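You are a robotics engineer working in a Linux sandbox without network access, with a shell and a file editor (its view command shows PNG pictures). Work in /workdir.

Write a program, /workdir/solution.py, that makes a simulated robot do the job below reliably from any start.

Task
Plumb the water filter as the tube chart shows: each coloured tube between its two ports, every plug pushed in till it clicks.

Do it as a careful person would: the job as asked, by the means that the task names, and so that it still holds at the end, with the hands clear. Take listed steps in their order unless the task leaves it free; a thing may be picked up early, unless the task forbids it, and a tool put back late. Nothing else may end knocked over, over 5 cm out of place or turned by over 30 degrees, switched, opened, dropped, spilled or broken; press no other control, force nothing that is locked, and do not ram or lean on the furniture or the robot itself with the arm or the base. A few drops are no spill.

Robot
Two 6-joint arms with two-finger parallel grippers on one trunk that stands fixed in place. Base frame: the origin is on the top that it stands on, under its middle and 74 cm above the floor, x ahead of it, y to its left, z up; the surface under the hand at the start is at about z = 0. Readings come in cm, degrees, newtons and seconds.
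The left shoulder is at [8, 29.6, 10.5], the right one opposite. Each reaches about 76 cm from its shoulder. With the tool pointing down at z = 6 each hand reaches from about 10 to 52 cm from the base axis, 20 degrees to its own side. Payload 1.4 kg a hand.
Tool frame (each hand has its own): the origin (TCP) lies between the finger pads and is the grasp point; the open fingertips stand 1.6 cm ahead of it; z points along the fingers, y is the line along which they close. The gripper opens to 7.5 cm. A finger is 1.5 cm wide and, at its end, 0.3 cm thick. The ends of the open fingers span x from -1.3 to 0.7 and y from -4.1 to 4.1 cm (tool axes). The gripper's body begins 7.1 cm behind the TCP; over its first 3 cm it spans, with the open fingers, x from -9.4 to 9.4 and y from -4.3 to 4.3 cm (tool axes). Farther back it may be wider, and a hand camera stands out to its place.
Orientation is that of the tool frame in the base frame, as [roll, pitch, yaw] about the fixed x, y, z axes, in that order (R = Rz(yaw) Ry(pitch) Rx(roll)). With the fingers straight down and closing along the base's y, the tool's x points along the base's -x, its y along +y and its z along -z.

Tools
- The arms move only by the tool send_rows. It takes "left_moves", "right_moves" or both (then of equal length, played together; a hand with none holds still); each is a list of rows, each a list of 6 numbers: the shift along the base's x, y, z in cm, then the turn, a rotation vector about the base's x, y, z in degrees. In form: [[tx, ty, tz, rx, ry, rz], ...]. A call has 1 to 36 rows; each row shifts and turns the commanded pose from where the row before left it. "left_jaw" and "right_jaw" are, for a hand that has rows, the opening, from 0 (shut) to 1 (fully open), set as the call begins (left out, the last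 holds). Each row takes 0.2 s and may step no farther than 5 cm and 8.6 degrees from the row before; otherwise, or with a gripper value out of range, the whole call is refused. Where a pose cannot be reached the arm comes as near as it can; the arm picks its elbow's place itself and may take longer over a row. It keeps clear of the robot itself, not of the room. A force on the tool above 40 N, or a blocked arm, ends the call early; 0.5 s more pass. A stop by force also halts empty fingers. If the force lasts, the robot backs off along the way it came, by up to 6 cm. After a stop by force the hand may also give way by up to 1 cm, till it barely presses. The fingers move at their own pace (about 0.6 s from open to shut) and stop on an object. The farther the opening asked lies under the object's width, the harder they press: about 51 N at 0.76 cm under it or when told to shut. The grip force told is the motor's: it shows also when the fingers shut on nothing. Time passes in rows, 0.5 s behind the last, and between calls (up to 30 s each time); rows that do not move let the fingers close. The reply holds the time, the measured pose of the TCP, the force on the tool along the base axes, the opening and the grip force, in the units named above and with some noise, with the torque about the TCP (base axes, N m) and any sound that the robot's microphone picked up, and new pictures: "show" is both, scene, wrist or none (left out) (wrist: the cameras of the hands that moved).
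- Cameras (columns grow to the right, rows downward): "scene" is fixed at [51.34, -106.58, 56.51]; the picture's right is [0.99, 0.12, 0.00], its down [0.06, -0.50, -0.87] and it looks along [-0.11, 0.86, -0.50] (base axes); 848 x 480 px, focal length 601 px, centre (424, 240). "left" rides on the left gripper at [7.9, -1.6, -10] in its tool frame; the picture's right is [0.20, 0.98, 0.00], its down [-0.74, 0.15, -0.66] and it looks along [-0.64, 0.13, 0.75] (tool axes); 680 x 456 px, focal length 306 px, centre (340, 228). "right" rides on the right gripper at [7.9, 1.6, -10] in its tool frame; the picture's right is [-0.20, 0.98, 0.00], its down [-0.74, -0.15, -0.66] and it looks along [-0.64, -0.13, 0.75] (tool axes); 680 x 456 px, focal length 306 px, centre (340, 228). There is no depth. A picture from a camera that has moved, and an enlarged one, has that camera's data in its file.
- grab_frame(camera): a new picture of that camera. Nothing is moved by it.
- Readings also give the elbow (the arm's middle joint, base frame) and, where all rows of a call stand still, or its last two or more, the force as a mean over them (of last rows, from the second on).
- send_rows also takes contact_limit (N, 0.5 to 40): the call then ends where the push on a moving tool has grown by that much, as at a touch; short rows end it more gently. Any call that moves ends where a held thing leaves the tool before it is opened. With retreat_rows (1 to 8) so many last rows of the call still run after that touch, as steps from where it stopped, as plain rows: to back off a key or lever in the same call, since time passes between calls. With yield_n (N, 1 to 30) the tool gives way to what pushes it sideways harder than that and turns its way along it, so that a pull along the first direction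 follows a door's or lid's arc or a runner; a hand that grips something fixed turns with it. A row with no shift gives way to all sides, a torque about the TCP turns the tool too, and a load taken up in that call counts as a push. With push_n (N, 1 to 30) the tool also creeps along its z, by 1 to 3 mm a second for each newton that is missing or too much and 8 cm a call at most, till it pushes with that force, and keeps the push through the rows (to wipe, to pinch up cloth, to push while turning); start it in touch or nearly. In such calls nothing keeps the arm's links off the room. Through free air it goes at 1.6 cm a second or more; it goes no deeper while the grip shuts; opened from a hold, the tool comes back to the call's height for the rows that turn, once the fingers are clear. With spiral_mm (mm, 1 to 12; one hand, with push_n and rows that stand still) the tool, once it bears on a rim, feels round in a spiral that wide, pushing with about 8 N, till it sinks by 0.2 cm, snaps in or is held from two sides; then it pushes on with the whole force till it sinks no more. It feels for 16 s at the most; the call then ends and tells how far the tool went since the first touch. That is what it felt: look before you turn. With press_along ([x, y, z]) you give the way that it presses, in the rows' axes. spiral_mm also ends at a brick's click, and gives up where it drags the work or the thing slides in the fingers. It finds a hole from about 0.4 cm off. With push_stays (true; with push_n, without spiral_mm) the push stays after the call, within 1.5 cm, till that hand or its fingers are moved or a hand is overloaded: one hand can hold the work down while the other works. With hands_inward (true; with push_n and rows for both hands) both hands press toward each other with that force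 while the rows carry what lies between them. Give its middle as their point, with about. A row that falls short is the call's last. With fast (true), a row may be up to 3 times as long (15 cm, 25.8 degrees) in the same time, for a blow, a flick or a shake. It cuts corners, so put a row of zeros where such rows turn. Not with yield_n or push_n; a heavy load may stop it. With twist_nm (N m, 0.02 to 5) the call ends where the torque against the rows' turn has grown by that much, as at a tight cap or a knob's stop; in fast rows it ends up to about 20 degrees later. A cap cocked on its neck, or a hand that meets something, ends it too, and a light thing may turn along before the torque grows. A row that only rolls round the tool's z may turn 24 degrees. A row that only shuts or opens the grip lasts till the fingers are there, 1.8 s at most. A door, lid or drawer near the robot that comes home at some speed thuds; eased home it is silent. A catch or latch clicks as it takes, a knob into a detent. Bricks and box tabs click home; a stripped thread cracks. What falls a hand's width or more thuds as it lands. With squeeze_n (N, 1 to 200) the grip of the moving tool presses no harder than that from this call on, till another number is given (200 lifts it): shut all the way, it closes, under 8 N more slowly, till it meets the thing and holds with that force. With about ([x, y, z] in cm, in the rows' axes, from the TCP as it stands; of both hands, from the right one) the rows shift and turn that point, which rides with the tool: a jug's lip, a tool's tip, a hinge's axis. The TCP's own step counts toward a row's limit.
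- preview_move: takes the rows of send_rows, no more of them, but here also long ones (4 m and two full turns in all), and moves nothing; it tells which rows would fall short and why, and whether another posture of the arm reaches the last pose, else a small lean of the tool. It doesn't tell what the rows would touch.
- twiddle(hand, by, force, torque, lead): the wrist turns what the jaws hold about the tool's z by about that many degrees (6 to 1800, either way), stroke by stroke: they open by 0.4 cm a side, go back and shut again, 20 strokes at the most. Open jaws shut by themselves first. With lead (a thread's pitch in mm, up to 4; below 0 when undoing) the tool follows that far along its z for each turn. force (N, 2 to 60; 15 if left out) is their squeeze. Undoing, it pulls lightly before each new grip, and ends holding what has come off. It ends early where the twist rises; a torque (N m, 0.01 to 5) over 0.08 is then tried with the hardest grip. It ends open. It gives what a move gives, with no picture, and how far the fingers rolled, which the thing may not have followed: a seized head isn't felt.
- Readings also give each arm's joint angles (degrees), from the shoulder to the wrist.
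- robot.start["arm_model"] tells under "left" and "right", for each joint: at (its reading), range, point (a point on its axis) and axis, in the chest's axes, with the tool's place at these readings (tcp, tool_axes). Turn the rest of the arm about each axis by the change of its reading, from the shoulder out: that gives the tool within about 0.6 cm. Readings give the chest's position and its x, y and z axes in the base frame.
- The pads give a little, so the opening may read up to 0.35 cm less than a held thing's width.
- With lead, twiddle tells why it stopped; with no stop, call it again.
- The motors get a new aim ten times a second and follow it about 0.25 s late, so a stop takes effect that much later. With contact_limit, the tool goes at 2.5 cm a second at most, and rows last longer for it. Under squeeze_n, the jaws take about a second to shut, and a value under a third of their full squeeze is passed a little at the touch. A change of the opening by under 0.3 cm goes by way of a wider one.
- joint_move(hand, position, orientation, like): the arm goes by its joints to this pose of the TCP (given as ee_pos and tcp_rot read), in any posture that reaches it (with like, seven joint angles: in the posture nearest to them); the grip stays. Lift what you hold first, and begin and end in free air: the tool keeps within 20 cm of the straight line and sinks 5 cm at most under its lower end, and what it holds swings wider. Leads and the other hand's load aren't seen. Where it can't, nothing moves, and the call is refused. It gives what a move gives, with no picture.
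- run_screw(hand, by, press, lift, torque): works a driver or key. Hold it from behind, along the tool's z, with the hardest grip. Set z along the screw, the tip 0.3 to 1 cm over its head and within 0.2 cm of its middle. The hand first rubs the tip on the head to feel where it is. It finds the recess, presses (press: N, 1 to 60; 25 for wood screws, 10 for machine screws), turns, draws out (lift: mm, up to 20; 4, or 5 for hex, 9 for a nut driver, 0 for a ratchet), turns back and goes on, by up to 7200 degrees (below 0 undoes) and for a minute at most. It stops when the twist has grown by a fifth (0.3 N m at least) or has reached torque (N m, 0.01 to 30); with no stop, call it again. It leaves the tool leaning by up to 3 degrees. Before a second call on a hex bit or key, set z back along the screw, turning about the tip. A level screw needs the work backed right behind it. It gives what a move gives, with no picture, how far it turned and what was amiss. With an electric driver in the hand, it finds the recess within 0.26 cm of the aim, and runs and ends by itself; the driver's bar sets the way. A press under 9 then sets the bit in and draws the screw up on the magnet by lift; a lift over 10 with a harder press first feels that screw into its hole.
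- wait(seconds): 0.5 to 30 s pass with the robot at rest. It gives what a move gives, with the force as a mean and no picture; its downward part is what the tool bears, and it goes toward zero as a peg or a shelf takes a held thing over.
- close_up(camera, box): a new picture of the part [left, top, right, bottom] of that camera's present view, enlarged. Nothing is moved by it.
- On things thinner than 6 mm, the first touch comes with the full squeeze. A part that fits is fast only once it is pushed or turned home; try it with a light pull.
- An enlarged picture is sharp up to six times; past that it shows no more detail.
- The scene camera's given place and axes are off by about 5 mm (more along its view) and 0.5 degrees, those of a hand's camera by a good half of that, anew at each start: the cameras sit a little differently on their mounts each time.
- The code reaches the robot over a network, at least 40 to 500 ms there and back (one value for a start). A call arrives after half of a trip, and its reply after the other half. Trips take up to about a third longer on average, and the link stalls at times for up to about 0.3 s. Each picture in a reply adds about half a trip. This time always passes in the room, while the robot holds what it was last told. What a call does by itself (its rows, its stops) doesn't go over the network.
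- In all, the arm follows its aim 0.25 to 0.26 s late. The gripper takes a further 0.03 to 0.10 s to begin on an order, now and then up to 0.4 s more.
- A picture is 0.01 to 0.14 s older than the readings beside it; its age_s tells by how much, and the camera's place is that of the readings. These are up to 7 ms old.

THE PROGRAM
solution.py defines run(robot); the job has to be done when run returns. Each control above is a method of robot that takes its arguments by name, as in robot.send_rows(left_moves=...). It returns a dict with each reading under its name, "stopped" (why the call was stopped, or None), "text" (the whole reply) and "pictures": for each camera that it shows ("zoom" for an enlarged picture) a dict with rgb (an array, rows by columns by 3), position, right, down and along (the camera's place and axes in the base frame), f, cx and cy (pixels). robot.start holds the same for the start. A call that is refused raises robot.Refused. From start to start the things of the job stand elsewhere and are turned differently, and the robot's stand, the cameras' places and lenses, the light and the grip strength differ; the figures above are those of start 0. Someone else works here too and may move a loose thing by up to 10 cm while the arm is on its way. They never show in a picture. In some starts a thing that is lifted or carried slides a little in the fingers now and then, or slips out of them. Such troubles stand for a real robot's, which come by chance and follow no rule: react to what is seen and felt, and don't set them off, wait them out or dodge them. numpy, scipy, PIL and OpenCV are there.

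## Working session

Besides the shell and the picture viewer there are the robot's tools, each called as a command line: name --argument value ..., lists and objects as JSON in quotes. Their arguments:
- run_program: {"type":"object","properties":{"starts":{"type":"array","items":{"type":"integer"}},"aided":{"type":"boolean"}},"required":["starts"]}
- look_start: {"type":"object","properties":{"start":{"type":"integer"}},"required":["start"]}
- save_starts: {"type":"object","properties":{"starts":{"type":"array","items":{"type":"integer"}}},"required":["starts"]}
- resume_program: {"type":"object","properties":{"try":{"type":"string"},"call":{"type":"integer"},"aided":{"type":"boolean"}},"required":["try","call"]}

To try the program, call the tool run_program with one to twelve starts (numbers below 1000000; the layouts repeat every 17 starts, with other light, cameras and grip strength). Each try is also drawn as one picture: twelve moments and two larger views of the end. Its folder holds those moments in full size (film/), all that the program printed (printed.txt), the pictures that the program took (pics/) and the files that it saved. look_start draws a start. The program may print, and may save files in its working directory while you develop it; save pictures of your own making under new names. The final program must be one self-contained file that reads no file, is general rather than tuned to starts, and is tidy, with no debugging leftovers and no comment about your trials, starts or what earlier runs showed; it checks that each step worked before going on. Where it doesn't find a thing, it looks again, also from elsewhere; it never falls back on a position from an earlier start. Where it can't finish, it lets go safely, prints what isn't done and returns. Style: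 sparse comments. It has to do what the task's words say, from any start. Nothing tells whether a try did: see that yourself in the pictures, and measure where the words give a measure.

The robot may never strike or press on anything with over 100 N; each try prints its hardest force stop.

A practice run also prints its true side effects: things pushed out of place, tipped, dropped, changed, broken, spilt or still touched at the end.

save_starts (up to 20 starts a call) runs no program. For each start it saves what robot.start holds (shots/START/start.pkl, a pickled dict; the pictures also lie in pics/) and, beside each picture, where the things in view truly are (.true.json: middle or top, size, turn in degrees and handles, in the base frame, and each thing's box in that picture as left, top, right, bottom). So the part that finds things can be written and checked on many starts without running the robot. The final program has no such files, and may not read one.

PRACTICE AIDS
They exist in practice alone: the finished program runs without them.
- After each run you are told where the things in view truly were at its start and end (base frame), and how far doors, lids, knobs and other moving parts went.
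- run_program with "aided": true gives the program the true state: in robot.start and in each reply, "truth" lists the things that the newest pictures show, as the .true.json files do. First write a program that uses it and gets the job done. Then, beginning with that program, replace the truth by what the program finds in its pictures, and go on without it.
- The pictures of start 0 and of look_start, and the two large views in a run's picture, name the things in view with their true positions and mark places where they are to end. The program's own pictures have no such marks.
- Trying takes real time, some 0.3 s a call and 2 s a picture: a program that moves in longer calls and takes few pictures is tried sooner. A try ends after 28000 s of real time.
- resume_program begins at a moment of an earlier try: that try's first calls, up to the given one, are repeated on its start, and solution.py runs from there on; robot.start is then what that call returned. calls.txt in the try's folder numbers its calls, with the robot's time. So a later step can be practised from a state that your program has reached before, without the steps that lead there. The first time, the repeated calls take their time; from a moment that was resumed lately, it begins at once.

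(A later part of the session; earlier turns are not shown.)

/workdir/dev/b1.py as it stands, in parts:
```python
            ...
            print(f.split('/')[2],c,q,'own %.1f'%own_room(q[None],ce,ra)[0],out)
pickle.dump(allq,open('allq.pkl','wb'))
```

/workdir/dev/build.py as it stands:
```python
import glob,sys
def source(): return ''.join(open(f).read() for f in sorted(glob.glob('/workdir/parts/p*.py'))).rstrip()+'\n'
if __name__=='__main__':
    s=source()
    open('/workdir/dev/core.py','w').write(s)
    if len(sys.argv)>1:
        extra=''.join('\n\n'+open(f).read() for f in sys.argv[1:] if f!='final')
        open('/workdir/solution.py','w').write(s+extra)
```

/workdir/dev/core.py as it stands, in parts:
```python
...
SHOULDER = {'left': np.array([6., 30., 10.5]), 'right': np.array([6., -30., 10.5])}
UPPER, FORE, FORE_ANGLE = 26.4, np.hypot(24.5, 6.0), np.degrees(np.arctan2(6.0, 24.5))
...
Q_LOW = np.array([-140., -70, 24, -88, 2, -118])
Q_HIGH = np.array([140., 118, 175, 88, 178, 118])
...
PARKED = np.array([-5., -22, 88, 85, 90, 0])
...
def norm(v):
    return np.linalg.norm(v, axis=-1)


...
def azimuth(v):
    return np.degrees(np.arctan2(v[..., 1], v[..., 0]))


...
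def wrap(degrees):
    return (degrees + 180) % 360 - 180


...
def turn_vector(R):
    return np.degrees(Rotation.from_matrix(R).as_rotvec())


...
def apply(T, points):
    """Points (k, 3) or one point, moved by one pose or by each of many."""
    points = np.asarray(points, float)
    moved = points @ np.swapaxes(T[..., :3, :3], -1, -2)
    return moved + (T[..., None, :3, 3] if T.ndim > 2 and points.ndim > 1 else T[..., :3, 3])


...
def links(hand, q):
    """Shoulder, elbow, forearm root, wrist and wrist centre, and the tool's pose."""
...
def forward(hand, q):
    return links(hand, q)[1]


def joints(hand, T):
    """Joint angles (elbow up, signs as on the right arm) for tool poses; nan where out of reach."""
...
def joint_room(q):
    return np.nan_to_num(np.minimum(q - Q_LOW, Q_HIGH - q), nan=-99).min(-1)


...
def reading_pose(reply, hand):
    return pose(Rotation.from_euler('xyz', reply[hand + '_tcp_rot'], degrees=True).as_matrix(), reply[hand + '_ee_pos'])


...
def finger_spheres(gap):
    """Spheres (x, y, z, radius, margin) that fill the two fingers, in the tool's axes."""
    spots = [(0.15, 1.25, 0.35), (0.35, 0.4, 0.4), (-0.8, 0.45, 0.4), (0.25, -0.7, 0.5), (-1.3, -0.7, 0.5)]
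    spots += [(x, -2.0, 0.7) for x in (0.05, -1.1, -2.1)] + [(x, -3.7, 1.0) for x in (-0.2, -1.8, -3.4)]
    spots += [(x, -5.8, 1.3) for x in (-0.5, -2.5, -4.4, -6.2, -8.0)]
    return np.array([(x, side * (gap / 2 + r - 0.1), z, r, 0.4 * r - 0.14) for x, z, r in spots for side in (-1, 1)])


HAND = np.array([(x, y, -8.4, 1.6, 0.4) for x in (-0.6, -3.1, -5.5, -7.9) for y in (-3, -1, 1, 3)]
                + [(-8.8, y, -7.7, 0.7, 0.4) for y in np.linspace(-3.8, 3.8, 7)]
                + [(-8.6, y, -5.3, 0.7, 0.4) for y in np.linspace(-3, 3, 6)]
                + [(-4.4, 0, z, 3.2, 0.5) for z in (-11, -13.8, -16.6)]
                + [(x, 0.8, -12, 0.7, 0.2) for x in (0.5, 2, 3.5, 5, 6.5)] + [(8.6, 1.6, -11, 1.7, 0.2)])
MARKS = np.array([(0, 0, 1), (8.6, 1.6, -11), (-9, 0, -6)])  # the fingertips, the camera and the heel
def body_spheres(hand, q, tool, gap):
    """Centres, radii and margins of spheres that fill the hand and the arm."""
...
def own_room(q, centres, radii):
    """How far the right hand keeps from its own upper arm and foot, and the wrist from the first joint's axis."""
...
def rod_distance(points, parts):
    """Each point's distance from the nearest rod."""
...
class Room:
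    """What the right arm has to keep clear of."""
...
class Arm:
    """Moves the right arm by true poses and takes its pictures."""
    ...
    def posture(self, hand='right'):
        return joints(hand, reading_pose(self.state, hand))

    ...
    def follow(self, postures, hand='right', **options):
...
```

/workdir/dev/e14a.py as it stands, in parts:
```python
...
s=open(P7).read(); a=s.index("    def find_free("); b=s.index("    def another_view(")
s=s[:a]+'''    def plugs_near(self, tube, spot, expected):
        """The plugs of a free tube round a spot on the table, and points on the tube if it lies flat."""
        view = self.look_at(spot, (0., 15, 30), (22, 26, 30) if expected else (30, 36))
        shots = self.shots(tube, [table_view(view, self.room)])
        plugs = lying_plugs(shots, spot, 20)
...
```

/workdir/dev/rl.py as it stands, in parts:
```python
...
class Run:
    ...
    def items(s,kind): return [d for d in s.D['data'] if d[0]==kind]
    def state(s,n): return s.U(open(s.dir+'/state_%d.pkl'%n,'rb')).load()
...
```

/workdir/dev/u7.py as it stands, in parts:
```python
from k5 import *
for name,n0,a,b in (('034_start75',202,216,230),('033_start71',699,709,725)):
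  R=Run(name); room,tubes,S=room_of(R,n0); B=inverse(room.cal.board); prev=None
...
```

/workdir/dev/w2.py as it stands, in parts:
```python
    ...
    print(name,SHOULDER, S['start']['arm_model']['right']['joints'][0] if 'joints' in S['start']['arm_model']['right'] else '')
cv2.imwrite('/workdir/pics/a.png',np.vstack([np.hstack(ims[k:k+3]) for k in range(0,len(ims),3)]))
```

```bash
cd /workdir/dev; python3 build.py final; cat > b2.py <<'E'
import glob,pickle,sys,re,collections
from core import *
np.set_printoptions(precision=1,suppress=True,linewidth=200)
def load():
    B=[];OK=[]
    for f in sorted(glob.glob('../runs/039*/guard.pkl')):
        D=pickle.load(open(f,'rb')); mode=int(f.split('start')[1].split('/')[0])%2
        for way,text in D['out']:
            m=re.search(r'\(row (\d+): ([^;]*);',text)
            if not m: OK.append((mode,way[-1],way)); continue
            k=int(m.group(1))-1
            if k<6: continue
            B.append((mode,m.group(2),way[k-1],way[k],way[:k]))
    return B,OK,D['left']
if __name__=='__main__':
    B,OK,left=load(); print(left)
    print(collections.Counter((b[0],b[1]) for b in B),collections.Counter(o[0] for o in OK))
    def parts(q):
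        ce,ra,ma=body_spheres('right',q,forward('right',q),3.0)
        shoulder, elbow, _, _, wrist, _ = links('right', q)[0]
        hand, upper = ce[:, :-9], (elbow - shoulder)[:, None]
        t = np.clip(((hand - shoulder[:, None]) * upper).sum(-1) / UPPER ** 2, 0, 1)
        up=norm(hand - shoulder[:, None] - t[..., None] * upper) - 3.5-ra[:-9]
        ft=np.maximum(norm(hand[..., :2] - SHOULDER['right'][:2]) - 5.5, hand[..., 2] - 16)-ra[:-9]
        return up,ft,hand,t
    q=np.array([b[2] for b in B if b[0]==0 and 'body' in b[1]])
    up,ft,hand,t=parts(q); d=np.minimum(up,ft); s=d.argmin(1); which=up.min(1)<ft.min(1)
    fixed=np.concatenate([finger_spheres(3.0),HAND])
    for key,c in sorted(collections.Counter(zip(s,which)).items()):
        m=(s==key[0])&(which==key[1]); print(key[0],fixed[key[0],:4] if key[0]<len(fixed) else '', 'upper' if key[1] else 'foot',c,np.percentile(d.min(1)[m],[0,25,50,75,100]),'z',np.percentile(hand[m,key[0],2],[0,50,100]))
    print('OK')
    q=np.array([o[1] for o in OK if o[0]==0])
    up,ft,hand,t=parts(q); d=np.minimum(up,ft); s=d.argmin(1); which=up.min(1)<ft.min(1)
    for key,c in sorted(collections.Counter(zip(s,which)).items()):
        m=(s==key[0])&(which==key[1]); print(key[0],fixed[key[0],:4] if key[0]<len(fixed) else '', 'upper' if key[1] else 'foot',c,np.percentile(d.min(1)[m],[0,25,50,75,100]),'z',np.percentile(hand[m,key[0],2],[0,50,100]))
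E
export OMP_NUM_THREADS=1 OPENBLAS_NUM_THREADS=1; python3 b2.py
```

```text
[ -5.  -22.   88.5  84.6  89.7  -0.2]
Counter({(0, "the arm would meet the robot's body"): 584, (1, 'the arm would meet the other arm'): 219, (1, "the arm would meet the robot's body"): 107}) Counter({1: 1070, 0: 923})
0 [ 0.1 -1.8  1.2  0.3] foot 8 [-1.2 -0.6  0.2  1.2  4.7] z [1.8 3.4 5.6]
1 [0.1 1.8 1.2 0.3] foot 12 [-1.9 -0.1  0.6  1.3  4.1] z [0.9 2.9 4.9]
2 [ 0.3 -1.8  0.4  0.4] foot 3 [-1.  -0.7 -0.3  0.2  0.7] z [3.8 5.1 6.1]
3 [0.3 1.8 0.4 0.4] foot 6 [0.2 0.7 0.9 1.  1.5] z [2.  4.6 6.8]
5 [-0.8  1.8  0.5  0.4] foot 3 [0.1 0.9 1.6 2.2 2.8] z [2.7 3.2 4. ]
10 [ 0.1 -2.1 -2.   0.7] foot 1 [4.7 4.7 4.7 4.7 4.7] z [6.6 6.6 6.6]
14 [-2.1 -2.1 -2.   0.7] foot 1 [1.6 1.6 1.6 1.6 1.6] z [4.4 4.4 4.4]
15 [-2.1  2.1 -2.   0.7] foot 1 [0.6 0.6 0.6 0.6 0.6] z [7.5 7.5 7.5]
16 [-0.2 -2.4 -3.7  1. ] foot 5 [0.3 0.6 1.2 3.6 4.2] z [ 5.5  7.2 11.3]
19 [-1.8  2.4 -3.7  1. ] foot 1 [4.6 4.6 4.6 4.6 4.6] z [7.3 7.3 7.3]
20 [-3.4 -2.4 -3.7  1. ] foot 1 [4.5 4.5 4.5 4.5 4.5] z [7.4 7.4 7.4]
21 [-3.4  2.4 -3.7  1. ] foot 3 [1.6 1.8 2.1 2.4 2.8] z [4.6 6.  9. ]
22 [-0.5 -2.7 -5.8  1.3] foot 6 [-0.7 -0.5  0.2  1.4  4.6] z [ 9.6 13.9 16.2]
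23 [-0.5  2.7 -5.8  1.3] foot 2 [-0.9  0.2  1.3  2.4  3.5] z [12.3 13.7 15.2]
29 [-6.2  2.7 -5.8  1.3] foot 1 [3.7 3.7 3.7 3.7 3.7] z [5.7 5.7 5.7]
31 [-8.   2.7 -5.8  1.3] foot 2 [0.3 0.5 0.7 0.9 1.1] z [ 7.9  9.3 10.7]
32 [-0.6 -3.  -8.4  1.6] foot 33 [-1.6 -0.3  0.3  0.8  2. ] z [11.3 14.4 16.9]
35 [-0.6  3.  -8.4  1.6] foot 22 [-1.4 -0.8 -0.3  0.2  1.2] z [12.6 14.8 17. ]
39 [-3.1  3.  -8.4  1.6] foot 4 [-0.6  0.1  0.4  0.8  1.8] z [13.4 14.5 15.6]
40 [-5.5 -3.  -8.4  1.6] foot 1 [-0.5 -0.5 -0.5 -0.5 -0.5] z [16.7 16.7 16.7]
43 [-5.5  3.  -8.4  1.6] foot 4 [0.4 0.5 0.6 0.8 1.1] z [13.7 14.2 15.1]
44 [-7.9 -3.  -8.4  1.6] foot 6 [-0.9 -0.5 -0.2 -0.2  0.5] z [12.1 13.8 15.5]
47 [-7.9  3.  -8.4  1.6] foot 7 [-0.7 -0.4 -0.2  0.   0.7] z [11.5 14.2 15.9]
48 [-8.8 -3.8 -7.7  0.7] foot 10 [-1.2 -0.2 -0.   0.7  1.2] z [ 5.  11.6 15.5]
54 [-8.8  3.8 -7.7  0.7] foot 11 [-0.4 -0.2 -0.1  0.5  1.7] z [ 7.  10.8 14.6]
55 [-8.6 -3.  -5.3  0.7] foot 5 [-1.1 -0.4 -0.2 -0.2  0.9] z [5.2 6.1 7.7]
60 [-8.6  3.  -5.3  0.7] foot 5 [0.4 0.7 0.9 1.  1.2] z [ 6.5  8.6 10. ]
61 [ -4.4   0.  -11.    3.2] foot 1 [-1. -1. -1. -1. -1.] z [17.7 17.7 17.7]
62 [ -4.4   0.  -13.8   3.2] foot 2 [-0.2 -0.2 -0.2 -0.2 -0.1] z [19.  19.  19.1]
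68 [  6.5   0.8 -12.    0.7] foot 1 [-1.6 -1.6 -1.6 -1.6 -1.6] z [15. 15. 15.]
69 [  8.6   1.6 -11.    1.7] foot 255 [-2.2 -0.5  0.1  0.5  3.2] z [ 2.  12.5 18.3]
69 [  8.6   1.6 -11.    1.7] upper 70 [-0.8 -0.2  0.2  0.5  4.1] z [10.7 18.9 22.9]
70  foot 68 [-2.1 -1.  -0.4  0.   3.4] z [10.4 18.5 20.7]
70  upper 15 [-1.5 -0.8 -0.3  0.9  4.8] z [11.6 17.6 20.4]
71  foot 6 [-1.5 -0.7 -0.1  1.2  2.6] z [17.8 19.2 21.9]
72  foot 2 [-1.4 -0.7 -0.   0.7  1.4] z [15.7 16.8 17.9]
OK
0 [ 0.1 -1.8  1.2  0.3] foot 6 [-1.1 -1.1 -0.9  5.6  7.8] z [ 2.8  4.5 24.1]
1 [0.1 1.8 1.2 0.3] foot 4 [-0.9 -0.7  2.2  5.4  6.7] z [ 3.5 12.6 23.1]
2 [ 0.3 -1.8  0.4  0.4] foot 8 [3.2 4.2 5.8 6.8 7.4] z [18.9 22.2 23.8]
3 [0.3 1.8 0.4 0.4] foot 3 [6.1 6.4 6.8 6.8 6.9] z [22.  22.8 23.3]
4 [-0.8 -1.8  0.5  0.4] foot 1 [6.4 6.4 6.4 6.4 6.4] z [22.8 22.8 22.8]
6 [ 0.2 -1.9 -0.7  0.5] foot 5 [3.8 6.4 6.7 7.7 7.8] z [20.3 23.2 24.3]
7 [ 0.2  1.9 -0.7  0.5] foot 2 [4.6 5.3 6.  6.7 7.5] z [20.8 22.4 24. ]
8 [-1.3 -1.9 -0.7  0.5] foot 1 [5.4 5.4 5.4 5.4 5.4] z [21.7 21.7 21.7]
9 [-1.3  1.9 -0.7  0.5] foot 2 [5.8 6.1 6.3 6.6 6.9] z [22.3 22.8 23.3]
10 [ 0.1 -2.1 -2.   0.7] foot 4 [2.6 4.4 5.2 5.5 5.6] z [19.3 21.9 22.3]
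11 [ 0.1  2.1 -2.   0.7] foot 1 [5.3 5.3 5.3 5.3 5.3] z [22. 22. 22.]
13 [-1.1  2.1 -2.   0.7] foot 1 [7.4 7.4 7.4 7.4 7.4] z [23.8 23.8 23.8]
14 [-2.1 -2.1 -2.   0.7] foot 2 [2.8 3.8 4.8 5.8 6.8] z [18.7 21.1 23.5]
16 [-0.2 -2.4 -3.7  1. ] foot 3 [1.1 1.4 1.6 2.  2.4] z [17.4 18.6 19.4]
17 [-0.2  2.4 -3.7  1. ] foot 2 [1.8 2.3 2.7 3.1 3.6] z [18.8 19.7 20.6]
20 [-3.4 -2.4 -3.7  1. ] foot 2 [5.4 5.7 6.  6.3 6.6] z [22.4 23.  23.6]
21 [-3.4  2.4 -3.7  1. ] foot 2 [4.6 4.7 4.8 4.9 5. ] z [21.6 21.8 22. ]
22 [-0.5 -2.7 -5.8  1.3] foot 1 [2.8 2.8 2.8 2.8 2.8] z [19.9 19.9 19.9]
23 [-0.5  2.7 -5.8  1.3] foot 3 [-0.8 -0.7 -0.6 -0.6 -0.5] z [16.2 16.2 16.5]
30 [-8.  -2.7 -5.8  1.3] foot 1 [-1. -1. -1. -1. -1.] z [16.3 16.3 16.3]
31 [-8.   2.7 -5.8  1.3] foot 1 [1.9 1.9 1.9 1.9 1.9] z [19.2 19.2 19.2]
32 [-0.6 -3.  -8.4  1.6] foot 7 [-1.7 -1.  -0.7 -0.6 -0.5] z [12.8 16.  16.9]
35 [-0.6  3.  -8.4  1.6] foot 5 [-1.1 -0.8 -0.7 -0.6 -0.5] z [13.8 15.6 16.9]
36 [-3.1 -3.  -8.4  1.6] foot 1 [-1.1 -1.1 -1.1 -1.1 -1.1] z [16.5 16.5 16.5]
43 [-5.5  3.  -8.4  1.6] foot 2 [-1.3 -1.2 -1.  -0.8 -0.6] z [16.1 16.3 16.5]
44 [-7.9 -3.  -8.4  1.6] foot 2 [-0.9 -0.8 -0.7 -0.7 -0.6] z [11.8 14.3 16.7]
47 [-7.9  3.  -8.4  1.6] foot 1 [-0.6 -0.6 -0.6 -0.6 -0.6] z [15.3 15.3 15.3]
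48 [-8.8 -3.8 -7.7  0.7] foot 1 [-0.5 -0.5 -0.5 -0.5 -0.5] z [15.4 15.4 15.4]
55 [-8.6 -3.  -5.3  0.7] foot 5 [-1.1  1.8  4.8  5.2  5.8] z [15.6 21.5 22.5]
60 [-8.6  3.  -5.3  0.7] foot 2 [1.8 2.7 3.6 4.5 5.4] z [18.5 20.3 22.1]
62 [ -4.4   0.  -13.8   3.2] foot 1 [-0.8 -0.8 -0.8 -0.8 -0.8] z [18.4 18.4 18.4]
67 [  5.    0.8 -12.    0.7] foot 1 [2.4 2.4 2.4 2.4 2.4] z [18.7 18.7 18.7]
68 [  6.5   0.8 -12.    0.7] foot 2 [-1.5 -1.2 -1.  -0.8 -0.6] z [14.6 15.3 16. ]
69 [  8.6   1.6 -11.    1.7] foot 91 [-2.2 -1.2 -0.8 -0.6  8.2] z [ 1.3 16.1 25.9]
69 [  8.6   1.6 -11.    1.7] upper 12 [-0.8  3.4  4.6  4.9  6.7] z [19.4 24.1 26.4]
70  foot 514 [-2.5 -1.9 -1.4 -0.9 -0.5] z [ 6.5 17.  18.8]
70  upper 23 [-2.3 -1.7 -1.1 -0.8 -0.6] z [13.  18.  20.5]
71  foot 7 [-2.3 -1.8 -1.5 -1.2 -0.6] z [17.  17.8 18.7]
72  foot 191 [-2.5 -1.7 -1.2 -0.8 -0.5] z [13.3 16.8 18.8]
```

```bash
cd /workdir/dev; cat > b3.py <<'E'
from b2 import *
import matplotlib
E
python3 -c "import matplotlib; print(matplotlib.__version__)"; cat > b3.py <<'E'
from b2 import *
B,OK,left=load()
q=np.array([b[2] for b in B if b[0]==0 and 'body' in b[1]])
ce,ra,ma=body_spheres('right',q,forward('right',q),3.0)
shoulder, elbow, _, _, wrist, _ = links('right', q)[0]
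hand, upper = ce[:, :-9], (elbow - shoulder)[:, None]
t = np.clip(((hand - shoulder[:, None]) * upper).sum(-1) / UPPER ** 2, 0, 1)
up=norm(hand - shoulder[:, None] - t[..., None] * upper) - 3.5-ra[:-9]
ft=np.maximum(norm(hand[..., :2] - SHOULDER['right'][:2]) - 5.5, hand[..., 2] - 16)-ra[:-9]
d=np.minimum(up,ft); s=d.argmin(1)
p=hand[np.arange(len(q)),s]-SHOULDER['right']*[1,1,0]
r=norm(p[:,:2])-ra[s]; az=azimuth(p)
img=np.full((900,1500,3),255,np.uint8)
def col(v,lo,hi): return tuple(int(k) for k in cv2.applyColorMap(np.uint8([[255*np.clip((v-lo)/(hi-lo),0,1)]]),cv2.COLORMAP_JET)[0,0])
for k in range(len(q)):
    th=-1 if s[k]==69 else 1
    cv2.circle(img,(int(20+r[k]*35),int(880-p[k,2]*35)),3,col(az[k],-90,90),th)
    cv2.circle(img,(int(1000+az[k]*3),int(440-r[k]*35)),3,col(p[k,2],0,20),th)
    cv2.circle(img,(int(1000+wrap(az[k]-q[k,0])*3),int(890-r[k]*35)),3,col(p[k,2],0,20),th)
for v in range(0,13,2):
    cv2.putText(img,str(v),(20+v*35,895),0,.4,0); cv2.putText(img,str(v),(560,440-v*35),0,.4,0); cv2.putText(img,str(v),(560,890-v*35),0,.4,0)
for v in range(0,25,2): cv2.putText(img,str(v),(0,880-v*35),0,.4,0)
for v in range(-120,121,30): cv2.putText(img,str(v),(1000+3*v,450),0,.4,0)
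cv2.imwrite('/workdir/pics/a.png',img)
A=pickle.load(open('allq.pkl','rb'))
for name,c,hit,q in A:
    if hit and ('125' in name or '160' in name or '62' in name or '33_start71' in name):
        ce,ra,ma=body_spheres('right',q[None],forward('right',q[None]),3.0)
        shoulder, elbow, _, _, wrist, _ = links('right', q[None])[0]
        hand, upper = ce[:, :-9], (elbow - shoulder)[:, None]
        t = np.clip(((hand - shoulder[:, None]) * upper).sum(-1) / UPPER ** 2, 0, 1)
        up=norm(hand - shoulder[:, None] - t[..., None] * upper) - 3.5-ra[:-9]
        ft=np.maximum(norm(hand[..., :2] - SHOULDER['right'][:2]) - 5.5, hand[..., 2] - 16)-ra[:-9]
        print(name,c,q,'up %.1f s%d t%.2f'%(up.min(),up.argmin(),t[0,up.argmin()]),'ft %.1f s%d'%(ft.min(),ft.argmin()),hand[0,ft.argmin()]-SHOULDER['right']*[1,1,0])
E
export OMP_NUM_THREADS=1 OPENBLAS_NUM_THREADS=1; python3 b3.py | awk 'NR%2'
```

```text
031_start62 94 [-50.9 -29.3 150.5  34.9  62.3 -42.9] up 3.4 s70 t0.05 ft 1.5 s70 [ 6.5 -8.  16.6]
031_start62 96 [-50.8 -29.5 150.7  34.8  62.2 -42.9] up 3.4 s70 t0.05 ft 1.4 s70 [ 6.5 -7.9 16.6]
038_start125 21 [ 71.1 -31.6 144.4  41.6  85.4   6.6] up 1.2 s69 t0.00 ft 0.7 s69 [-1.   7.9 12. ]
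038_start125 24 [ 71.1 -31.6 144.4  41.6  85.5   6.6] up 1.2 s69 t0.00 ft 0.7 s69 [-1.   7.9 12. ]
038_start125 26 [ 71.1 -31.6 144.4  41.6  85.5   6.6] up 1.2 s69 t0.00 ft 0.7 s69 [-1.   7.9 12. ]
038_start125 37 [ 76.  -27.8 142.2  40.2  88.   -1.5] up 1.4 s69 t0.00 ft 1.2 s69 [ 0.6  8.4 11.9]
038_start125 39 [ 75.9 -27.8 142.2  40.2  88.   -1.5] up 1.4 s69 t0.00 ft 1.2 s69 [ 0.6  8.4 11.9]
038_start125 55 [ 78.5 -36.5 143.4  43.4  91.    8.2] up 1.2 s69 t0.00 ft 0.5 s69 [-1.9  7.5 12.7]
038_start125 57 [ 78.5 -36.5 143.4  43.4  91.    8.2] up 1.2 s69 t0.00 ft 0.5 s69 [-1.9  7.5 12.7]
038_start125 68 [ 79.6 -36.7 143.8  40.2  92.6   5.4] up 1.3 s69 t0.00 ft 1.0 s69 [-1.1  8.1 12.2]
038_start125 71 [ 79.5 -36.6 143.8  40.3  92.6   5.4] up 1.3 s69 t0.00 ft 1.0 s69 [-1.1  8.1 12.2]
038_start125 73 [ 79.4 -36.7 143.8  40.2  92.6   5.4] up 1.3 s69 t0.00 ft 0.9 s69 [-1.1  8.1 12.2]
038_start125 90 [ 77.4 -31.5 152.5  28.2  90.    0.6] up 1.5 s69 t0.00 ft 0.8 s69 [0.  8.  7.7]
038_start125 92 [ 77.4 -31.5 152.5  28.1  90.    0.7] up 1.5 s69 t0.00 ft 0.8 s69 [-0.   8.   7.7]
038_start125 96 [ 77.3 -32.2 152.   29.6  89.9   0.4] up 1.2 s69 t0.00 ft 0.6 s69 [0.  7.8 8.1]
038_start125 104 [ 80.7 -37.1 143.9  41.5 110.    8.7] up 1.0 s69 t0.00 ft 0.8 s69 [-0.1  8.  11.8]
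038_start160 364 [ 81.  -11.1 145.5  61.2 132.7 -77.7] up 3.0 s70 t0.22 ft 1.7 s70 [ 1.6 10.4 18.2]Traceback (most recent call last):
  File "<string>", line 1, in <module>
    import matplotlib; print(matplotlib.__version__)
    ^^^^^^^^^^^^^^^^^
ModuleNotFoundError: No module named 'matplotlib'
```

View /workdir/pics/a.png

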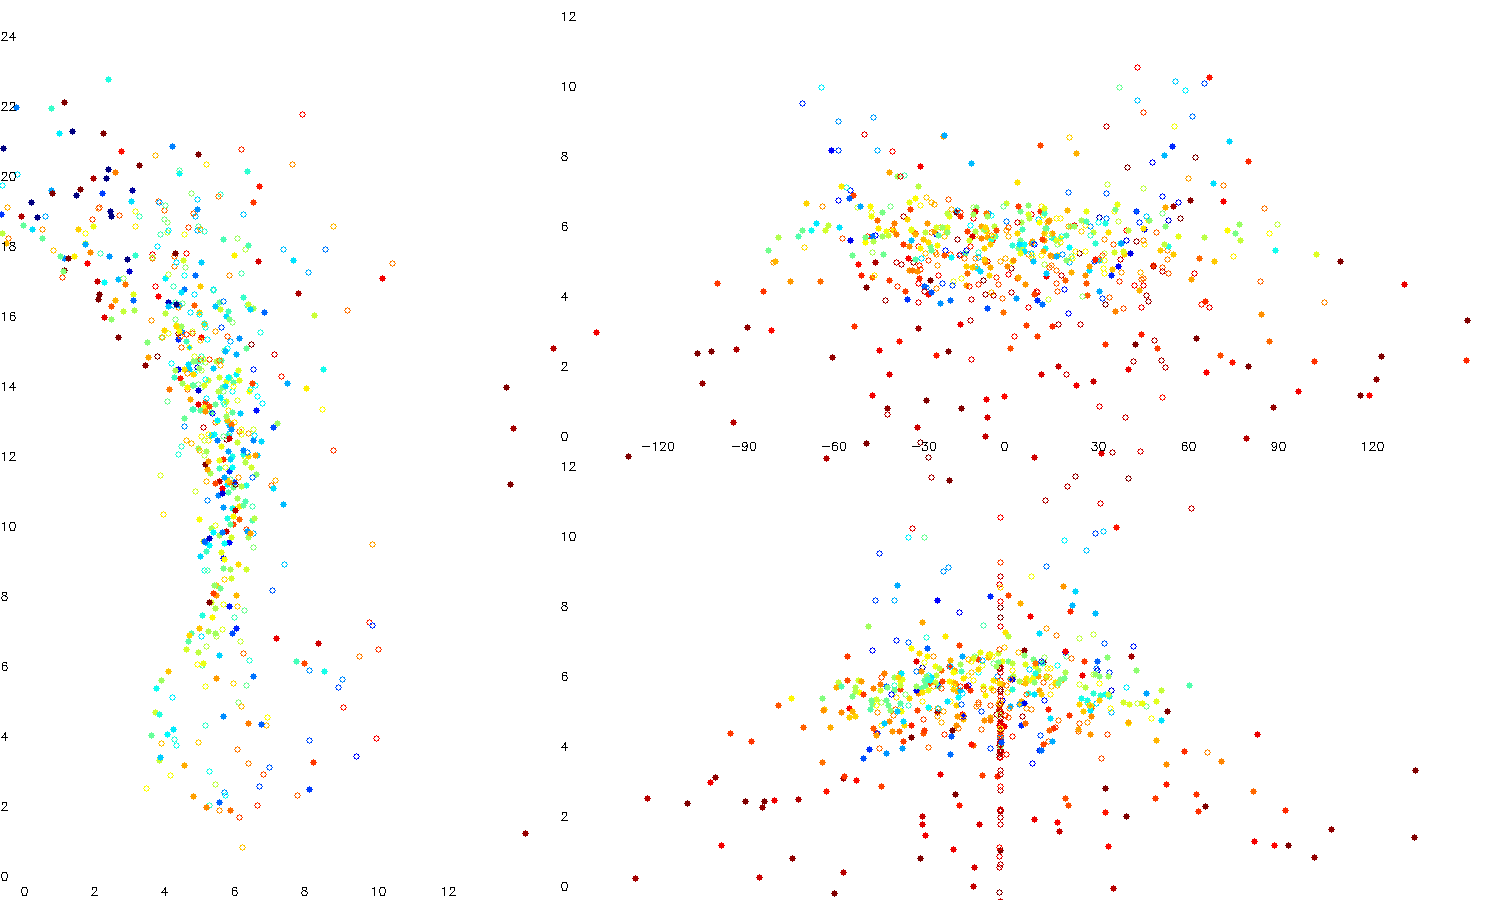

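```bash
cd /workdir/dev; cat > b4.py <<'E'
from b2 import *
B,OK,left=load()
room=Room(None,PARKED); R=room.robot
lc,lr,_=body_spheres('left',PARKED,forward('left',PARKED),7.5)
print('left tcp',forward('left',PARKED)[:3,3],len(R))
full=np.c_[lc,lc,lr]
def dist(q,parts,m=1):
    ce,ra,ma=body_spheres('right',q,forward('right',q),3.0)
    D=np.stack([rod_distance(ce.reshape(-1,3),p[None]).reshape(ce.shape[:2])-ra-m*ma for p in parts],2)
    k=D.reshape(len(q),-1).argmin(1)
    return D.min((1,2)),k//len(parts),k%len(parts)
q=np.array([b[2] for b in B if 'other arm' in b[1]])
d,s,p=dist(q,R); print('other arm, present model',np.percentile(d,[0,10,50,75,90,100]))
d2,s2,p2=dist(q,full,0); print('full',np.percentile(d2,[0,10,50,75,90,100]))
print(collections.Counter(p2[d>0.5]).most_common(12)); print(collections.Counter(s2[d>0.5]).most_common(12))
q=np.array([b[2] for b in B if b[0]==1 and 'body' in b[1]])
d,s,p=dist(q,R); print('body',np.percentile(d,[0,10,50,75,90,100]))
for k in sorted(set(p)): print(k-len(R),(p==k).sum(),np.percentile(d[p==k],[0,50,90,100]))
D=pickle.load(open('../runs/038_start125/data.pkl','rb'))
for c,k,r in D['rows']:
    if 'other arm' in r['text']:
        q=joints('right',reading_pose(r,'right'))[None]; print(c,q,dist(q,R),dist(q,full,0),r['left_grip_width'])
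# camera against the shoulder
q=np.array([b[2] for b in B if b[0]==0]); ok=np.concatenate([b[4][6::3] for b in B if b[0]==0]+[o[2][6::3] for o in OK if o[0]==0])
def cam(q):
    (sh,*_),T=links('right',q); return norm(apply(T,MARKS[1])-sh)
def own(q):
    ce,ra,ma=body_spheres('right',q,forward('right',q),3.0); return np.minimum(own_room(q,ce,ra),(rod_distance(ce.reshape(-1,3),R[-4:]).reshape(ce.shape[:2])-ra-ma).min(1))
print('cam ok',np.percentile(cam(ok),[0,0.1,0.5,1,2]))
o=own(q); print('own at boundary',np.percentile(o,[10,50,75,90,97,100]))
for r in (6.5,7,7.3,7.6,8):
    print(r,np.percentile(np.minimum(o,cam(q)-r),[10,50,75,90,97,100]))
E
export OMP_NUM_THREADS=1 OPENBLAS_NUM_THREADS=1; python3 b4.py
```

```text
left tcp [25.8 28.3 27.3] 27
other arm, present model [-4.4 -2.2  0.   1.6  4.3  7.7]
full [-0.   1.5  5.2  7.7 10.1 16.5]
[(np.int64(0), 29), (np.int64(81), 17), (np.int64(2), 9), (np.int64(16), 7), (np.int64(79), 4), (np.int64(6), 4), (np.int64(22), 2), (np.int64(10), 2), (np.int64(69), 2), (np.int64(80), 2), (np.int64(74), 1), (np.int64(70), 1)]
[(np.int64(75), 21), (np.int64(62), 8), (np.int64(69), 6), (np.int64(63), 5), (np.int64(48), 5), (np.int64(35), 4), (np.int64(0), 4), (np.int64(44), 4), (np.int64(39), 4), (np.int64(60), 3), (np.int64(30), 2), (np.int64(47), 2)]
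body [-4.9 -3.  -0.4  0.8  1.9  3.9]
-7 16 [-2.6 -0.8  1.1  1.9]
-6 32 [-4.9 -1.8  0.4  3.8]
-5 32 [-4.5  0.4  1.7  3.1]
-3 1 [2. 2. 2. 2.]
-1 26 [-3.2  0.3  2.6  3.9]
382 [[ 72.3  46.5  51.8  73.2 109.  -87.7]] (array([8.6]), array([75]), array([4])) (array([5.4]), array([75]), array([22])) 7.52
383 [[ 72.2  46.4  51.3  73.6 109.  -87.8]] (array([8.6]), array([75]), array([4])) (array([5.4]), array([75]), array([22])) 7.52
384 [[ 72.2  46.4  51.4  73.5 109.  -87.7]] (array([8.6]), array([75]), array([4])) (array([5.4]), array([75]), array([22])) 7.52
385 [[ 72.2  46.4  51.4  73.5 109.  -87.7]] (array([8.6]), array([75]), array([4])) (array([5.4]), array([75]), array([22])) 7.52
386 [[ 72.2  46.4  51.4  73.5 109.  -87.7]] (array([8.6]), array([75]), array([4])) (array([5.4]), array([75]), array([22])) 7.52
387 [[ 72.2  46.4  51.5  73.5 109.  -87.7]] (array([8.6]), array([75]), array([4])) (array([5.4]), array([75]), array([22])) 7.52
cam ok [4.6 5.9 6.3 6.6 7. ]
own at boundary [-1.1  0.   0.6  1.2  2.1  3.7]
6.5 [-1.1 -0.2  0.3  1.   2.1  3.7]
7 [-1.2 -0.4  0.3  1.   2.1  3.7]
7.3 [-1.4 -0.4  0.3  1.   2.1  3.7]
7.6 [-1.6 -0.5  0.2  1.   2.1  3.7]
8 [-1.9 -0.6  0.1  1.   2.1  3.7]
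```

```bash
cd /workdir/dev; cat > x_guard2.py <<'E'
import pickle,os,time
def run(robot):
    seed=int(os.getcwd().split('start')[-1].split('_')[0]); rng=np.random.default_rng(seed)
    arm=Arm(robot); left,right=arm.posture('left'),arm.posture()
    arm.follow([left, np.r_[left[0], -15, 110, 80, 90, 0], PARKED], 'left', gap=0)
    home=np.array([30.,-10,90,70,90,0])
    arm.follow([right, np.r_[right[0], -20, 100, 82, 90, 0],home], gap=2.0)
    home=arm.posture(); R=arm.room.robot; out=[]
    lc,lr,_=body_spheres('left',PARKED,forward('left',PARKED),0); full=np.c_[lc,lc,lr][:73]
    def rooms(q):
        ce,ra,ma=body_spheres('right',q,forward('right',q),2.0)
        f=lambda P:(rod_distance(ce.reshape(-1,3),P).reshape(ce.shape[:2])-ra).min(1)
        return f(R[-7:]),f(full),(ce[...,2]-ra).min(1)
    t0=time.time()
    while len(out)<260 and time.time()-t0<150:
        q=rng.uniform(Q_LOW+4,Q_HIGH-4,(6000,6)); q[:,0]=rng.uniform(50,100,6000)
        T=forward('right',q); q=q[(T[:,2,2]<-0.45)&(T[:,2,3]<20)&(T[:,2,3]>0.5)&(T[:,1,3]<24)&(T[:,1,3]>-5)]
        rob,lf,z=rooms(q)
        q=q[(z>-0.5)&(rob>4)&(lf<2)&(lf>-1)]
        for goal in q[:8]:
            near=goal+rng.normal(0,3,6)-[16,0,0,0,0,0]
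            if joint_room(near)<2: continue
            way=np.r_[np.linspace(home,near,7)[1:],np.linspace(near,goal,31)[1:]]
            P=forward('right',np.r_[[home],way])
            rows=[np.r_[b[:3,3]-a[:3,3],turn_vector(b[:3,:3]@a[:3,:3].T)].tolist() for a,b in zip(P,P[1:])]
            try: rep=robot.preview_move(right_moves=rows)
            except robot.Refused as e: print('refused',e); continue
            out.append((way,rep['text']))
    print(len(out),arm.state['left_grip_width'])
    pickle.dump(dict(out=out,left=arm.posture('left')),open('guard.pkl','wb'))
E
python3 build.py x_guard2.py
```

```text
(no output)
```

run_program --starts '[1,2,3]' --aided true

```text
start 1: the program ran to its end; ended at 48 s after 198 calls; force stops 0; side effects: none; picture: runs/040_start1/film.png
truly, at the start (base frame, cm): red tube middle [36.5, -65.4, 0.4]; red tube plug middle [36.1, -56.1, 0.8], turned -10.0 degrees; red tube plug middle [41.2, -57.4, 0.8], turned 162.0 degrees; orange tube middle [49.8, 8.9, 0.4]; orange tube plug middle [48.7, -1.1, 0.8], turned 179.0 degrees; orange tube plug middle [53.9, -0.3, 0.8], turned 20.0 degrees; yellow tube middle [14.9, -55.6, 0.4]; yellow tube plug middle [12.7, -45.7, 0.8], turned 2.0 degrees; yellow tube plug middle [17.9, -46.0, 0.8], turned 173.0 degrees; green tube middle [27.5, 10.5, 0.4]; green tube plug middle [25.0, 0.6, 0.8], turned 175.0 degrees; green tube plug middle [30.2, 0.6, 0.8], turned 7.0 degrees; blue tube middle [37.5, 10.2, 0.5]; blue tube plug middle [33.7, 4.0, 0.8], turned 166.0 degrees; blue tube plug middle [38.8, 3.0, 0.8], turned -6.0 degrees; black tube middle [47.5, -66.6, 0.4]
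truly, at the end (base frame, cm): red tube middle [36.5, -65.4, 0.4]; red tube plug middle [36.1, -56.1, 0.8], turned -10.0 degrees; red tube plug middle [41.2, -57.4, 0.8], turned 162.0 degrees; orange tube middle [49.8, 8.9, 0.4]; orange tube plug middle [48.7, -1.1, 0.8], turned 179.0 degrees; orange tube plug middle [53.9, -0.3, 0.8], turned 20.0 degrees; yellow tube middle [14.9, -55.6, 0.4]; yellow tube plug middle [12.7, -45.7, 0.8], turned 2.0 degrees; yellow tube plug middle [17.9, -46.0, 0.8], turned 173.0 degrees; green tube middle [27.5, 10.5, 0.4]; green tube plug middle [25.0, 0.6, 0.8], turned 175.0 degrees; green tube plug middle [30.2, 0.6, 0.8], turned 7.0 degrees; blue tube middle [37.5, 10.2, 0.5]; blue tube plug middle [33.7, 4.0, 0.8], turned 166.0 degrees; blue tube plug middle [38.8, 3.0, 0.8], turned -6.0 degrees; black tube middle [47.5, -66.6, 0.4]
196 0.01

start 2: the program ran to its end; ended at 61 s after 182 calls; force stops 0; side effects: none; picture: runs/040_start2/film.png
truly, at the start (base frame, cm): red tube middle [38.3, -61.5, 0.4]; red tube plug middle [33.8, -53.3, 0.8], turned 16.0 degrees; red tube plug middle [38.9, -52.2, 0.8], turned -172.0 degrees; orange tube middle [46.1, 9.3, 0.4]; orange tube plug middle [44.4, -0.7, 0.8], turned 175.0 degrees; orange tube plug middle [49.5, -0.2, 0.8], turned 16.0 degrees; yellow tube middle [18.7, -61.7, 0.4]; yellow tube plug middle [15.3, -52.2, 0.8], turned 10.0 degrees; yellow tube plug middle [20.4, -51.7, 0.8], turned -179.0 degrees; green tube middle [21.2, 10.5, 0.4]; blue tube middle [34.9, 6.3, 0.5]; blue tube plug middle [32.6, -0.7, 0.8], turned 178.0 degrees; black tube middle [53.3, -59.7, 0.4]; black tube plug middle [51.9, -49.5, 0.8], turned -2.0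 degrees; black tube plug middle [57.1, -50.2, 0.8], turned 169.0 degrees; water filter unit middle [33.9, -26.4, 3.0], turned -94.0 degrees
truly, at the end (base frame, cm): red tube middle [38.3, -61.5, 0.4]; red tube plug middle [33.8, -53.3, 0.8], turned 16.0 degrees; red tube plug middle [38.9, -52.2, 0.8], turned -172.0 degrees; orange tube middle [46.1, 9.3, 0.4]; orange tube plug middle [44.4, -0.7, 0.8], turned 175.0 degrees; orange tube plug middle [49.5, -0.2, 0.8], turned 16.0 degrees; yellow tube middle [18.7, -61.7, 0.4]; yellow tube plug middle [15.3, -52.2, 0.8], turned 10.0 degrees; yellow tube plug middle [20.4, -51.7, 0.8], turned -179.0 degrees; green tube middle [21.2, 10.5, 0.4]; blue tube middle [34.9, 6.3, 0.5]; blue tube plug middle [32.6, -0.7, 0.8], turned 178.0 degrees; blue tube plug middle [37.8, -0.4, 0.8], turned 6.0 degrees; black tube middle [53.3, -59.7, 0.4]; black tube plug middle [51.9, -49.5, 0.8], turned -2.0 degrees; black tube plug middle [57.1, -50.2, 0.8], turned 169.0 degrees
180 0.0

start 3: the program ran to its end; ended at 67 s after 165 calls; force stops 0; side effects: none; picture: runs/040_start3/film.png
truly, at the start (base frame, cm): red tube middle [65.0, -42.4, 0.4]; red tube plug middle [57.7, -36.6, 0.8], turned 39.0 degrees; red tube plug middle [61.9, -33.6, 0.8], turned -149.0 degrees; orange tube middle [24.5, 25.5, 0.4]; orange tube plug middle [26.4, 15.6, 0.8], turned -165.0 degrees; orange tube plug middle [31.0, 17.9, 0.8], turned 37.0 degrees; yellow tube middle [55.7, -52.8, 0.4]; yellow tube plug middle [48.7, -45.5, 0.8], turned 33.0 degrees; yellow tube plug middle [53.3, -43.0, 0.8], turned -156.0 degrees; green tube middle [6.7, 6.1, 0.4]; green tube plug middle [9.6, -3.8, 0.8], turned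 -154.0 degrees; green tube plug middle [14.0, -1.1, 0.8], turned 37.0 degrees; blue tube middle [16.1, 10.8, 0.5]; blue tube plug middle [19.8, 4.5, 0.8], turned -133.0 degrees; blue tube plug middle [23.0, 8.6, 0.8], turned 55.0 degrees; black tube middle [75.1, -32.0, 0.4]
truly, at the end (base frame, cm): red tube middle [65.0, -42.4, 0.4]; red tube plug middle [57.7, -36.6, 0.8], turned 39.0 degrees; red tube plug middle [61.9, -33.6, 0.8], turned -149.0 degrees; orange tube middle [24.5, 25.5, 0.4]; orange tube plug middle [26.4, 15.6, 0.8], turned -165.0 degrees; orange tube plug middle [31.0, 17.9, 0.8], turned 37.0 degrees; yellow tube middle [55.7, -52.8, 0.4]; yellow tube plug middle [48.7, -45.5, 0.8], turned 33.0 degrees; yellow tube plug middle [53.3, -43.0, 0.8], turned -156.0 degrees; green tube middle [6.7, 6.1, 0.4]; green tube plug middle [9.6, -3.8, 0.8], turned -154.0 degrees; green tube plug middle [14.0, -1.1, 0.8], turned 37.0 degrees; blue tube middle [16.1, 10.8, 0.5]; blue tube plug middle [19.8, 4.5, 0.8], turned -133.0 degrees; blue tube plug middle [23.0, 8.6, 0.8], turned 55.0 degrees; black tube middle [75.1, -32.0, 0.4]
163 0.02
```

```bash
cd /workdir/dev; python3 build.py final; cat > b5.py <<'E'
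import glob,pickle,sys,re,collections
from core import *
np.set_printoptions(precision=1,suppress=True,linewidth=200)
B=[];OK=[]
for f in sorted(glob.glob('../runs/040*/guard.pkl')):
    for way,text in pickle.load(open(f,'rb'))['out']:
        m=re.search(r'\(row (\d+): ([^;]*);',text)
        if not m: OK.append(way[-1]); continue
        k=int(m.group(1))-1
        if k>=7 and 'other' in m.group(2): B.append(way[k-1])
print(len(B),len(OK))
q=np.array(B)
lc,lr,_=body_spheres('left',PARKED,forward('left',PARKED),0); full=np.c_[lc,lc,lr]
def dist(q,parts,m=1):
    ce,ra,ma=body_spheres('right',q,forward('right',q),2.0)
    D=np.stack([rod_distance(ce.reshape(-1,3),p[None]).reshape(ce.shape[:2])-ra-m*ma for p in parts],2)
    k=D.reshape(len(q),-1).argmin(1)
    return D.min((1,2)),k//len(parts),k%len(parts)
d,s,p=dist(q,full); print(np.percentile(d,[0,10,50,75,90,100]))
for k,c in collections.Counter(p).most_common(10): print('left',k,lc[k],c,np.percentile(d[p==k],[0,25,50,75,100]))
for k,c in collections.Counter(s).most_common(12): print('right',k,c,np.percentile(d[s==k],[0,25,50,75,100]))
A=pickle.load(open('allq.pkl','rb')); A=[a for a in A if a[3][0]>50 and np.isfinite(a[3]).all() and a[0]>'030' and '143' not in a[0]]
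dd,ss,pp=[np.concatenate(v) for v in zip(*[dist(np.array([a[3] for a in A[i:i+300]]),full[:73]) for i in range(0,len(A),300)])]
best={}
for a,x,y,z in zip(A,dd,ss,pp):
    if x<best.get(a[0],(9,))[0]: best[a[0]]=(x,a[1],a[2],y,z,a[3],forward('right',a[3])[:3,3])
for k,v in sorted(best.items(),key=lambda kv:kv[1][0]): print(k,int(k.split('start')[1])%17,'%.1f'%v[0],*v[1:])
E
export OMP_NUM_THREADS=1 OPENBLAS_NUM_THREADS=1; python3 b5.py
```

```text
284 250
[0.1 1.3 3.6 5.2 5.8 6.3]
left 0 [26.2 28.  26.1] 132 [0.6 2.  3.1 4.7 6. ]
left 4 [26.7 27.9 27.3] 58 [0.6 2.1 3.6 4.7 6.3]
left 14 [26.6 27.6 30. ] 16 [2.2 3.3 3.9 4.8 5.8]
left 55 [30.4 24.8 36.1] 12 [3.5 4.9 5.3 5.5 5.7]
left 36 [24.2 25.4 36.1] 12 [5.2 5.5 5.7 5.9 6.1]
left 32 [22.  25.6 34.9] 12 [5.4 5.9 6.  6.2 6.3]
left 20 [26.9 27.3 32.2] 12 [1.5 2.9 3.6 4.6 5.6]
left 2 [25.6 28.  26.8] 10 [0.1 0.4 0.7 0.9 1.2]
left 8 [26.5 27.8 28.5] 7 [0.4 1.9 2.4 3.1 3.7]
left 18 [25.5 27.4 31.4] 4 [5.8 5.8 5.8 5.9 6.1]
right 47 95 [1.7 3.3 4.2 4.9 6.3]
right 63 47 [4.7 5.5 5.8 5.9 6.3]
right 54 37 [0.4 1.5 1.9 2.7 3.6]
right 44 23 [1.9 2.6 3.1 3.7 5. ]
right 45 15 [2.1 3.1 3.9 4.8 5.5]
right 48 13 [0.6 1.  1.4 1.8 2.1]
right 55 8 [0.4 0.7 0.9 1.  1.2]
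right 46 6 [2.3 3.3 4.5 5.2 5.7]
right 60 6 [0.1 0.5 0.8 1.1 2. ]
right 62 5 [5.1 5.2 5.2 5.3 6. ]
right 51 5 [1.2 1.6 2.5 2.9 3.2]
right 57 4 [1.5 1.5 1.7 2.  2.7]
038_start122 3 5.3 299 False 48 0 [ 63.3  48.4  33.4  78.3  69.4 -46.8] [26.2 16.4 13.8]
037_start139 3 5.3 304 False 48 0 [ 63.3  48.7  33.4  79.4  68.5 -50.1] [26.  16.2 13.5]
033_start71 3 5.6 429 False 55 0 [ 63.   46.3  34.1  79.6  69.1 -48. ] [26.  15.6 15.1]
036_start105 3 5.8 313 False 55 0 [ 61.9  42.4  43.7  72.1  64.5 -49.5] [25.9 16.1 14.4]
038_start125 6 6.6 383 False 75 32 [ 72.2  46.4  51.3  73.6 109.  -87.8] [30.2 14.   9.8]
031_start60 9 7.7 282 False 57 0 [ 57.8  47.6  34.9  75.2  65.6 -44.5] [29.8 15.4 14.2]
031_start51 0 8.3 410 False 54 10 [65.2 33.2 55.5 68.2 92.4  5.1] [25.7 11.8 15.3]
037_start142 6 8.4 350 False 75 32 [ 73.5  40.9  62.9  81.4 137.9  97.7] [27.3  8.7  8.7]
031_start57 6 8.5 442 False 75 32 [ 73.6  39.4  61.6  82.9 137.2  96.4] [27.   8.6 10.2]
```

```bash
cd /workdir/dev; cat > b6.py <<'E'
import glob,pickle,sys,re,collections
from core import *
np.set_printoptions(precision=1,suppress=True,linewidth=200)
B=[];OK=[]
for f in sorted(glob.glob('../runs/040*/guard.pkl')):
    for way,text in pickle.load(open(f,'rb'))['out']:
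        m=re.search(r'\(row (\d+): ([^;]*);',text)
        if not m: OK.append(way[-1]); continue
        k=int(m.group(1))-1
        if k>=7 and 'other' in m.group(2): B.append(way[k-1])
q=np.array(B); OK=np.array(OK)
L=forward('left',PARKED)
def g(q,v):
    (sh,_,_,wrist,centre,_),T=links('right',q)
    pts=[(-4.4,0,v[0]),(-4.4,0,v[1]),(v[2],0,v[3])]; rad=np.array(v[4:7])
    mine=np.concatenate([apply(T,pts),wrist[:,None]],1); other=apply(L,pts)
    return (norm(mine[:,:,None]-other)-np.r_[rad,v[7]][:,None]-rad).min((1,2))
v0=np.array([-16.,-9.5,-0.5,-1,7,7,4,7])
print(np.percentile(g(q,v0),[0,10,50,90,100]))
r=least_squares(lambda v:np.r_[g(q,v),np.minimum(g(OK,v),0),0.3*(v-v0)],v0)
print(r.x,np.percentile(g(q,r.x),[0,10,50,90,100]),np.percentile(g(OK,r.x),[0,10,50]))
for v in ([-16.,-9.5,-0.5,-1,7,7,4,7],[-16.,-9.5,-0.5,-1,7.3,7.3,4,7.3],r.x):
    print(np.percentile(g(q,v),[0,10,50,90,100]),np.percentile(g(OK,v),[0,10,50]),g(np.array([[72.2,46.4,51.3,73.6,109,-87.8],[63.3,48.4,33.4,78.3,69.4,-46.8],[73.5,40.9,62.9,81.4,137.9,97.7],[65.2,33.2,55.5,68.2,92.4,5.1]]),v))
E
export OMP_NUM_THREADS=1 OPENBLAS_NUM_THREADS=1; python3 b6.py; cat g8.py | head -60; cat ed.py
```

```text
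[-2.5 -1.7 -0.4  0.4  1.4]
[-22.9 -16.   -1.1  -6.1   7.9   8.2   4.4   7. ] [-1.4 -0.3  0.   0.4  1. ] [-1.3 -0.1  1.2]
[-2.5 -1.7 -0.4  0.4  1.4] [-3.8 -2.4 -1.3] [2.4 2.2 4.4 5.4]
[-2.8 -2.  -0.8 -0.1  1.1] [-4.1 -2.7 -1.6] [1.8 1.9 3.8 4.8]
[-1.4 -0.3  0.   0.4  1. ] [-1.3 -0.1  1.2] [2.8 3.6 5.4 5.7]
from g3 import *
import time
for s in (list(map(int,sys.argv[1:])) or sorted(W)):
    room,L=world(s); cal=room.cal; out=''; tot=0; ts=[Tube(c,np.array(ports)) for c,ports in CH.items()]
    t0=time.process_time(); ts=plumbing_order(room,ts); t0=time.process_time()-t0
    for t in ts:
        c,ports=t.colour,list(t.ports); ln=t.length; plan=first_ports(room,c,np.array(ports),ln)
        if not plan: out+=' | %s NONE'%c[:3]
        else:
            side=max(plan,key=plan.get); r,p,b=plan[side]; tot+=r
            seat=apply(cal.board,PORT_XYZ[p])+PLUG_FRONT*UP; away=side*room.across(b); rest,shift=rest_place(room,seat,away,ln)
            ends=end_ease(room,apply(cal.board,PORT_XYZ[sum(ports)-p]),seat,c); g=second_grasp(room,c,seat,(rest,leaning(seat,away,rest)),ln,ends)
            out+=' | %s %.1f p%d b%d %s %.1f %d b%d'%(c[:3],r,p,wrap(b),'L(K%.1f)'%detour_rating(room,c,seat,away,ln,ends) if shift is None else 'C%.1f'%norm(shift),g[0],g[1],wrap(g[3]))
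        a,b=apply(room.cal.board,PORT_XYZ[ports])+1.15*UP; room.tubes[c]=arch_rods(a,b,-UP,ln); room.plugged|=set(ports)
    print(s,'%.0fs'%t0,'%.1f'%tot,out,flush=True)
def sub(path, old, new, count=1):
    s=open(path).read(); assert old in s,(path,old[:60]); open(path,'w').write(s.replace(old,new,count))
def cut(path, a, b, new):
    s=open(path).read(); i=s.index(a); j=s.index(b,i) if b else len(s); open(path,'w').write(s[:i]+new+s[j:])
P1,P2,P3,P4,P5,P6,P7=['/workdir/parts/'+n for n in ('p1_geometry.py','p2_calibration.py','p3_room.py','p4_arm.py','p5_sight.py','p6_plan.py','p7_job.py')]
```

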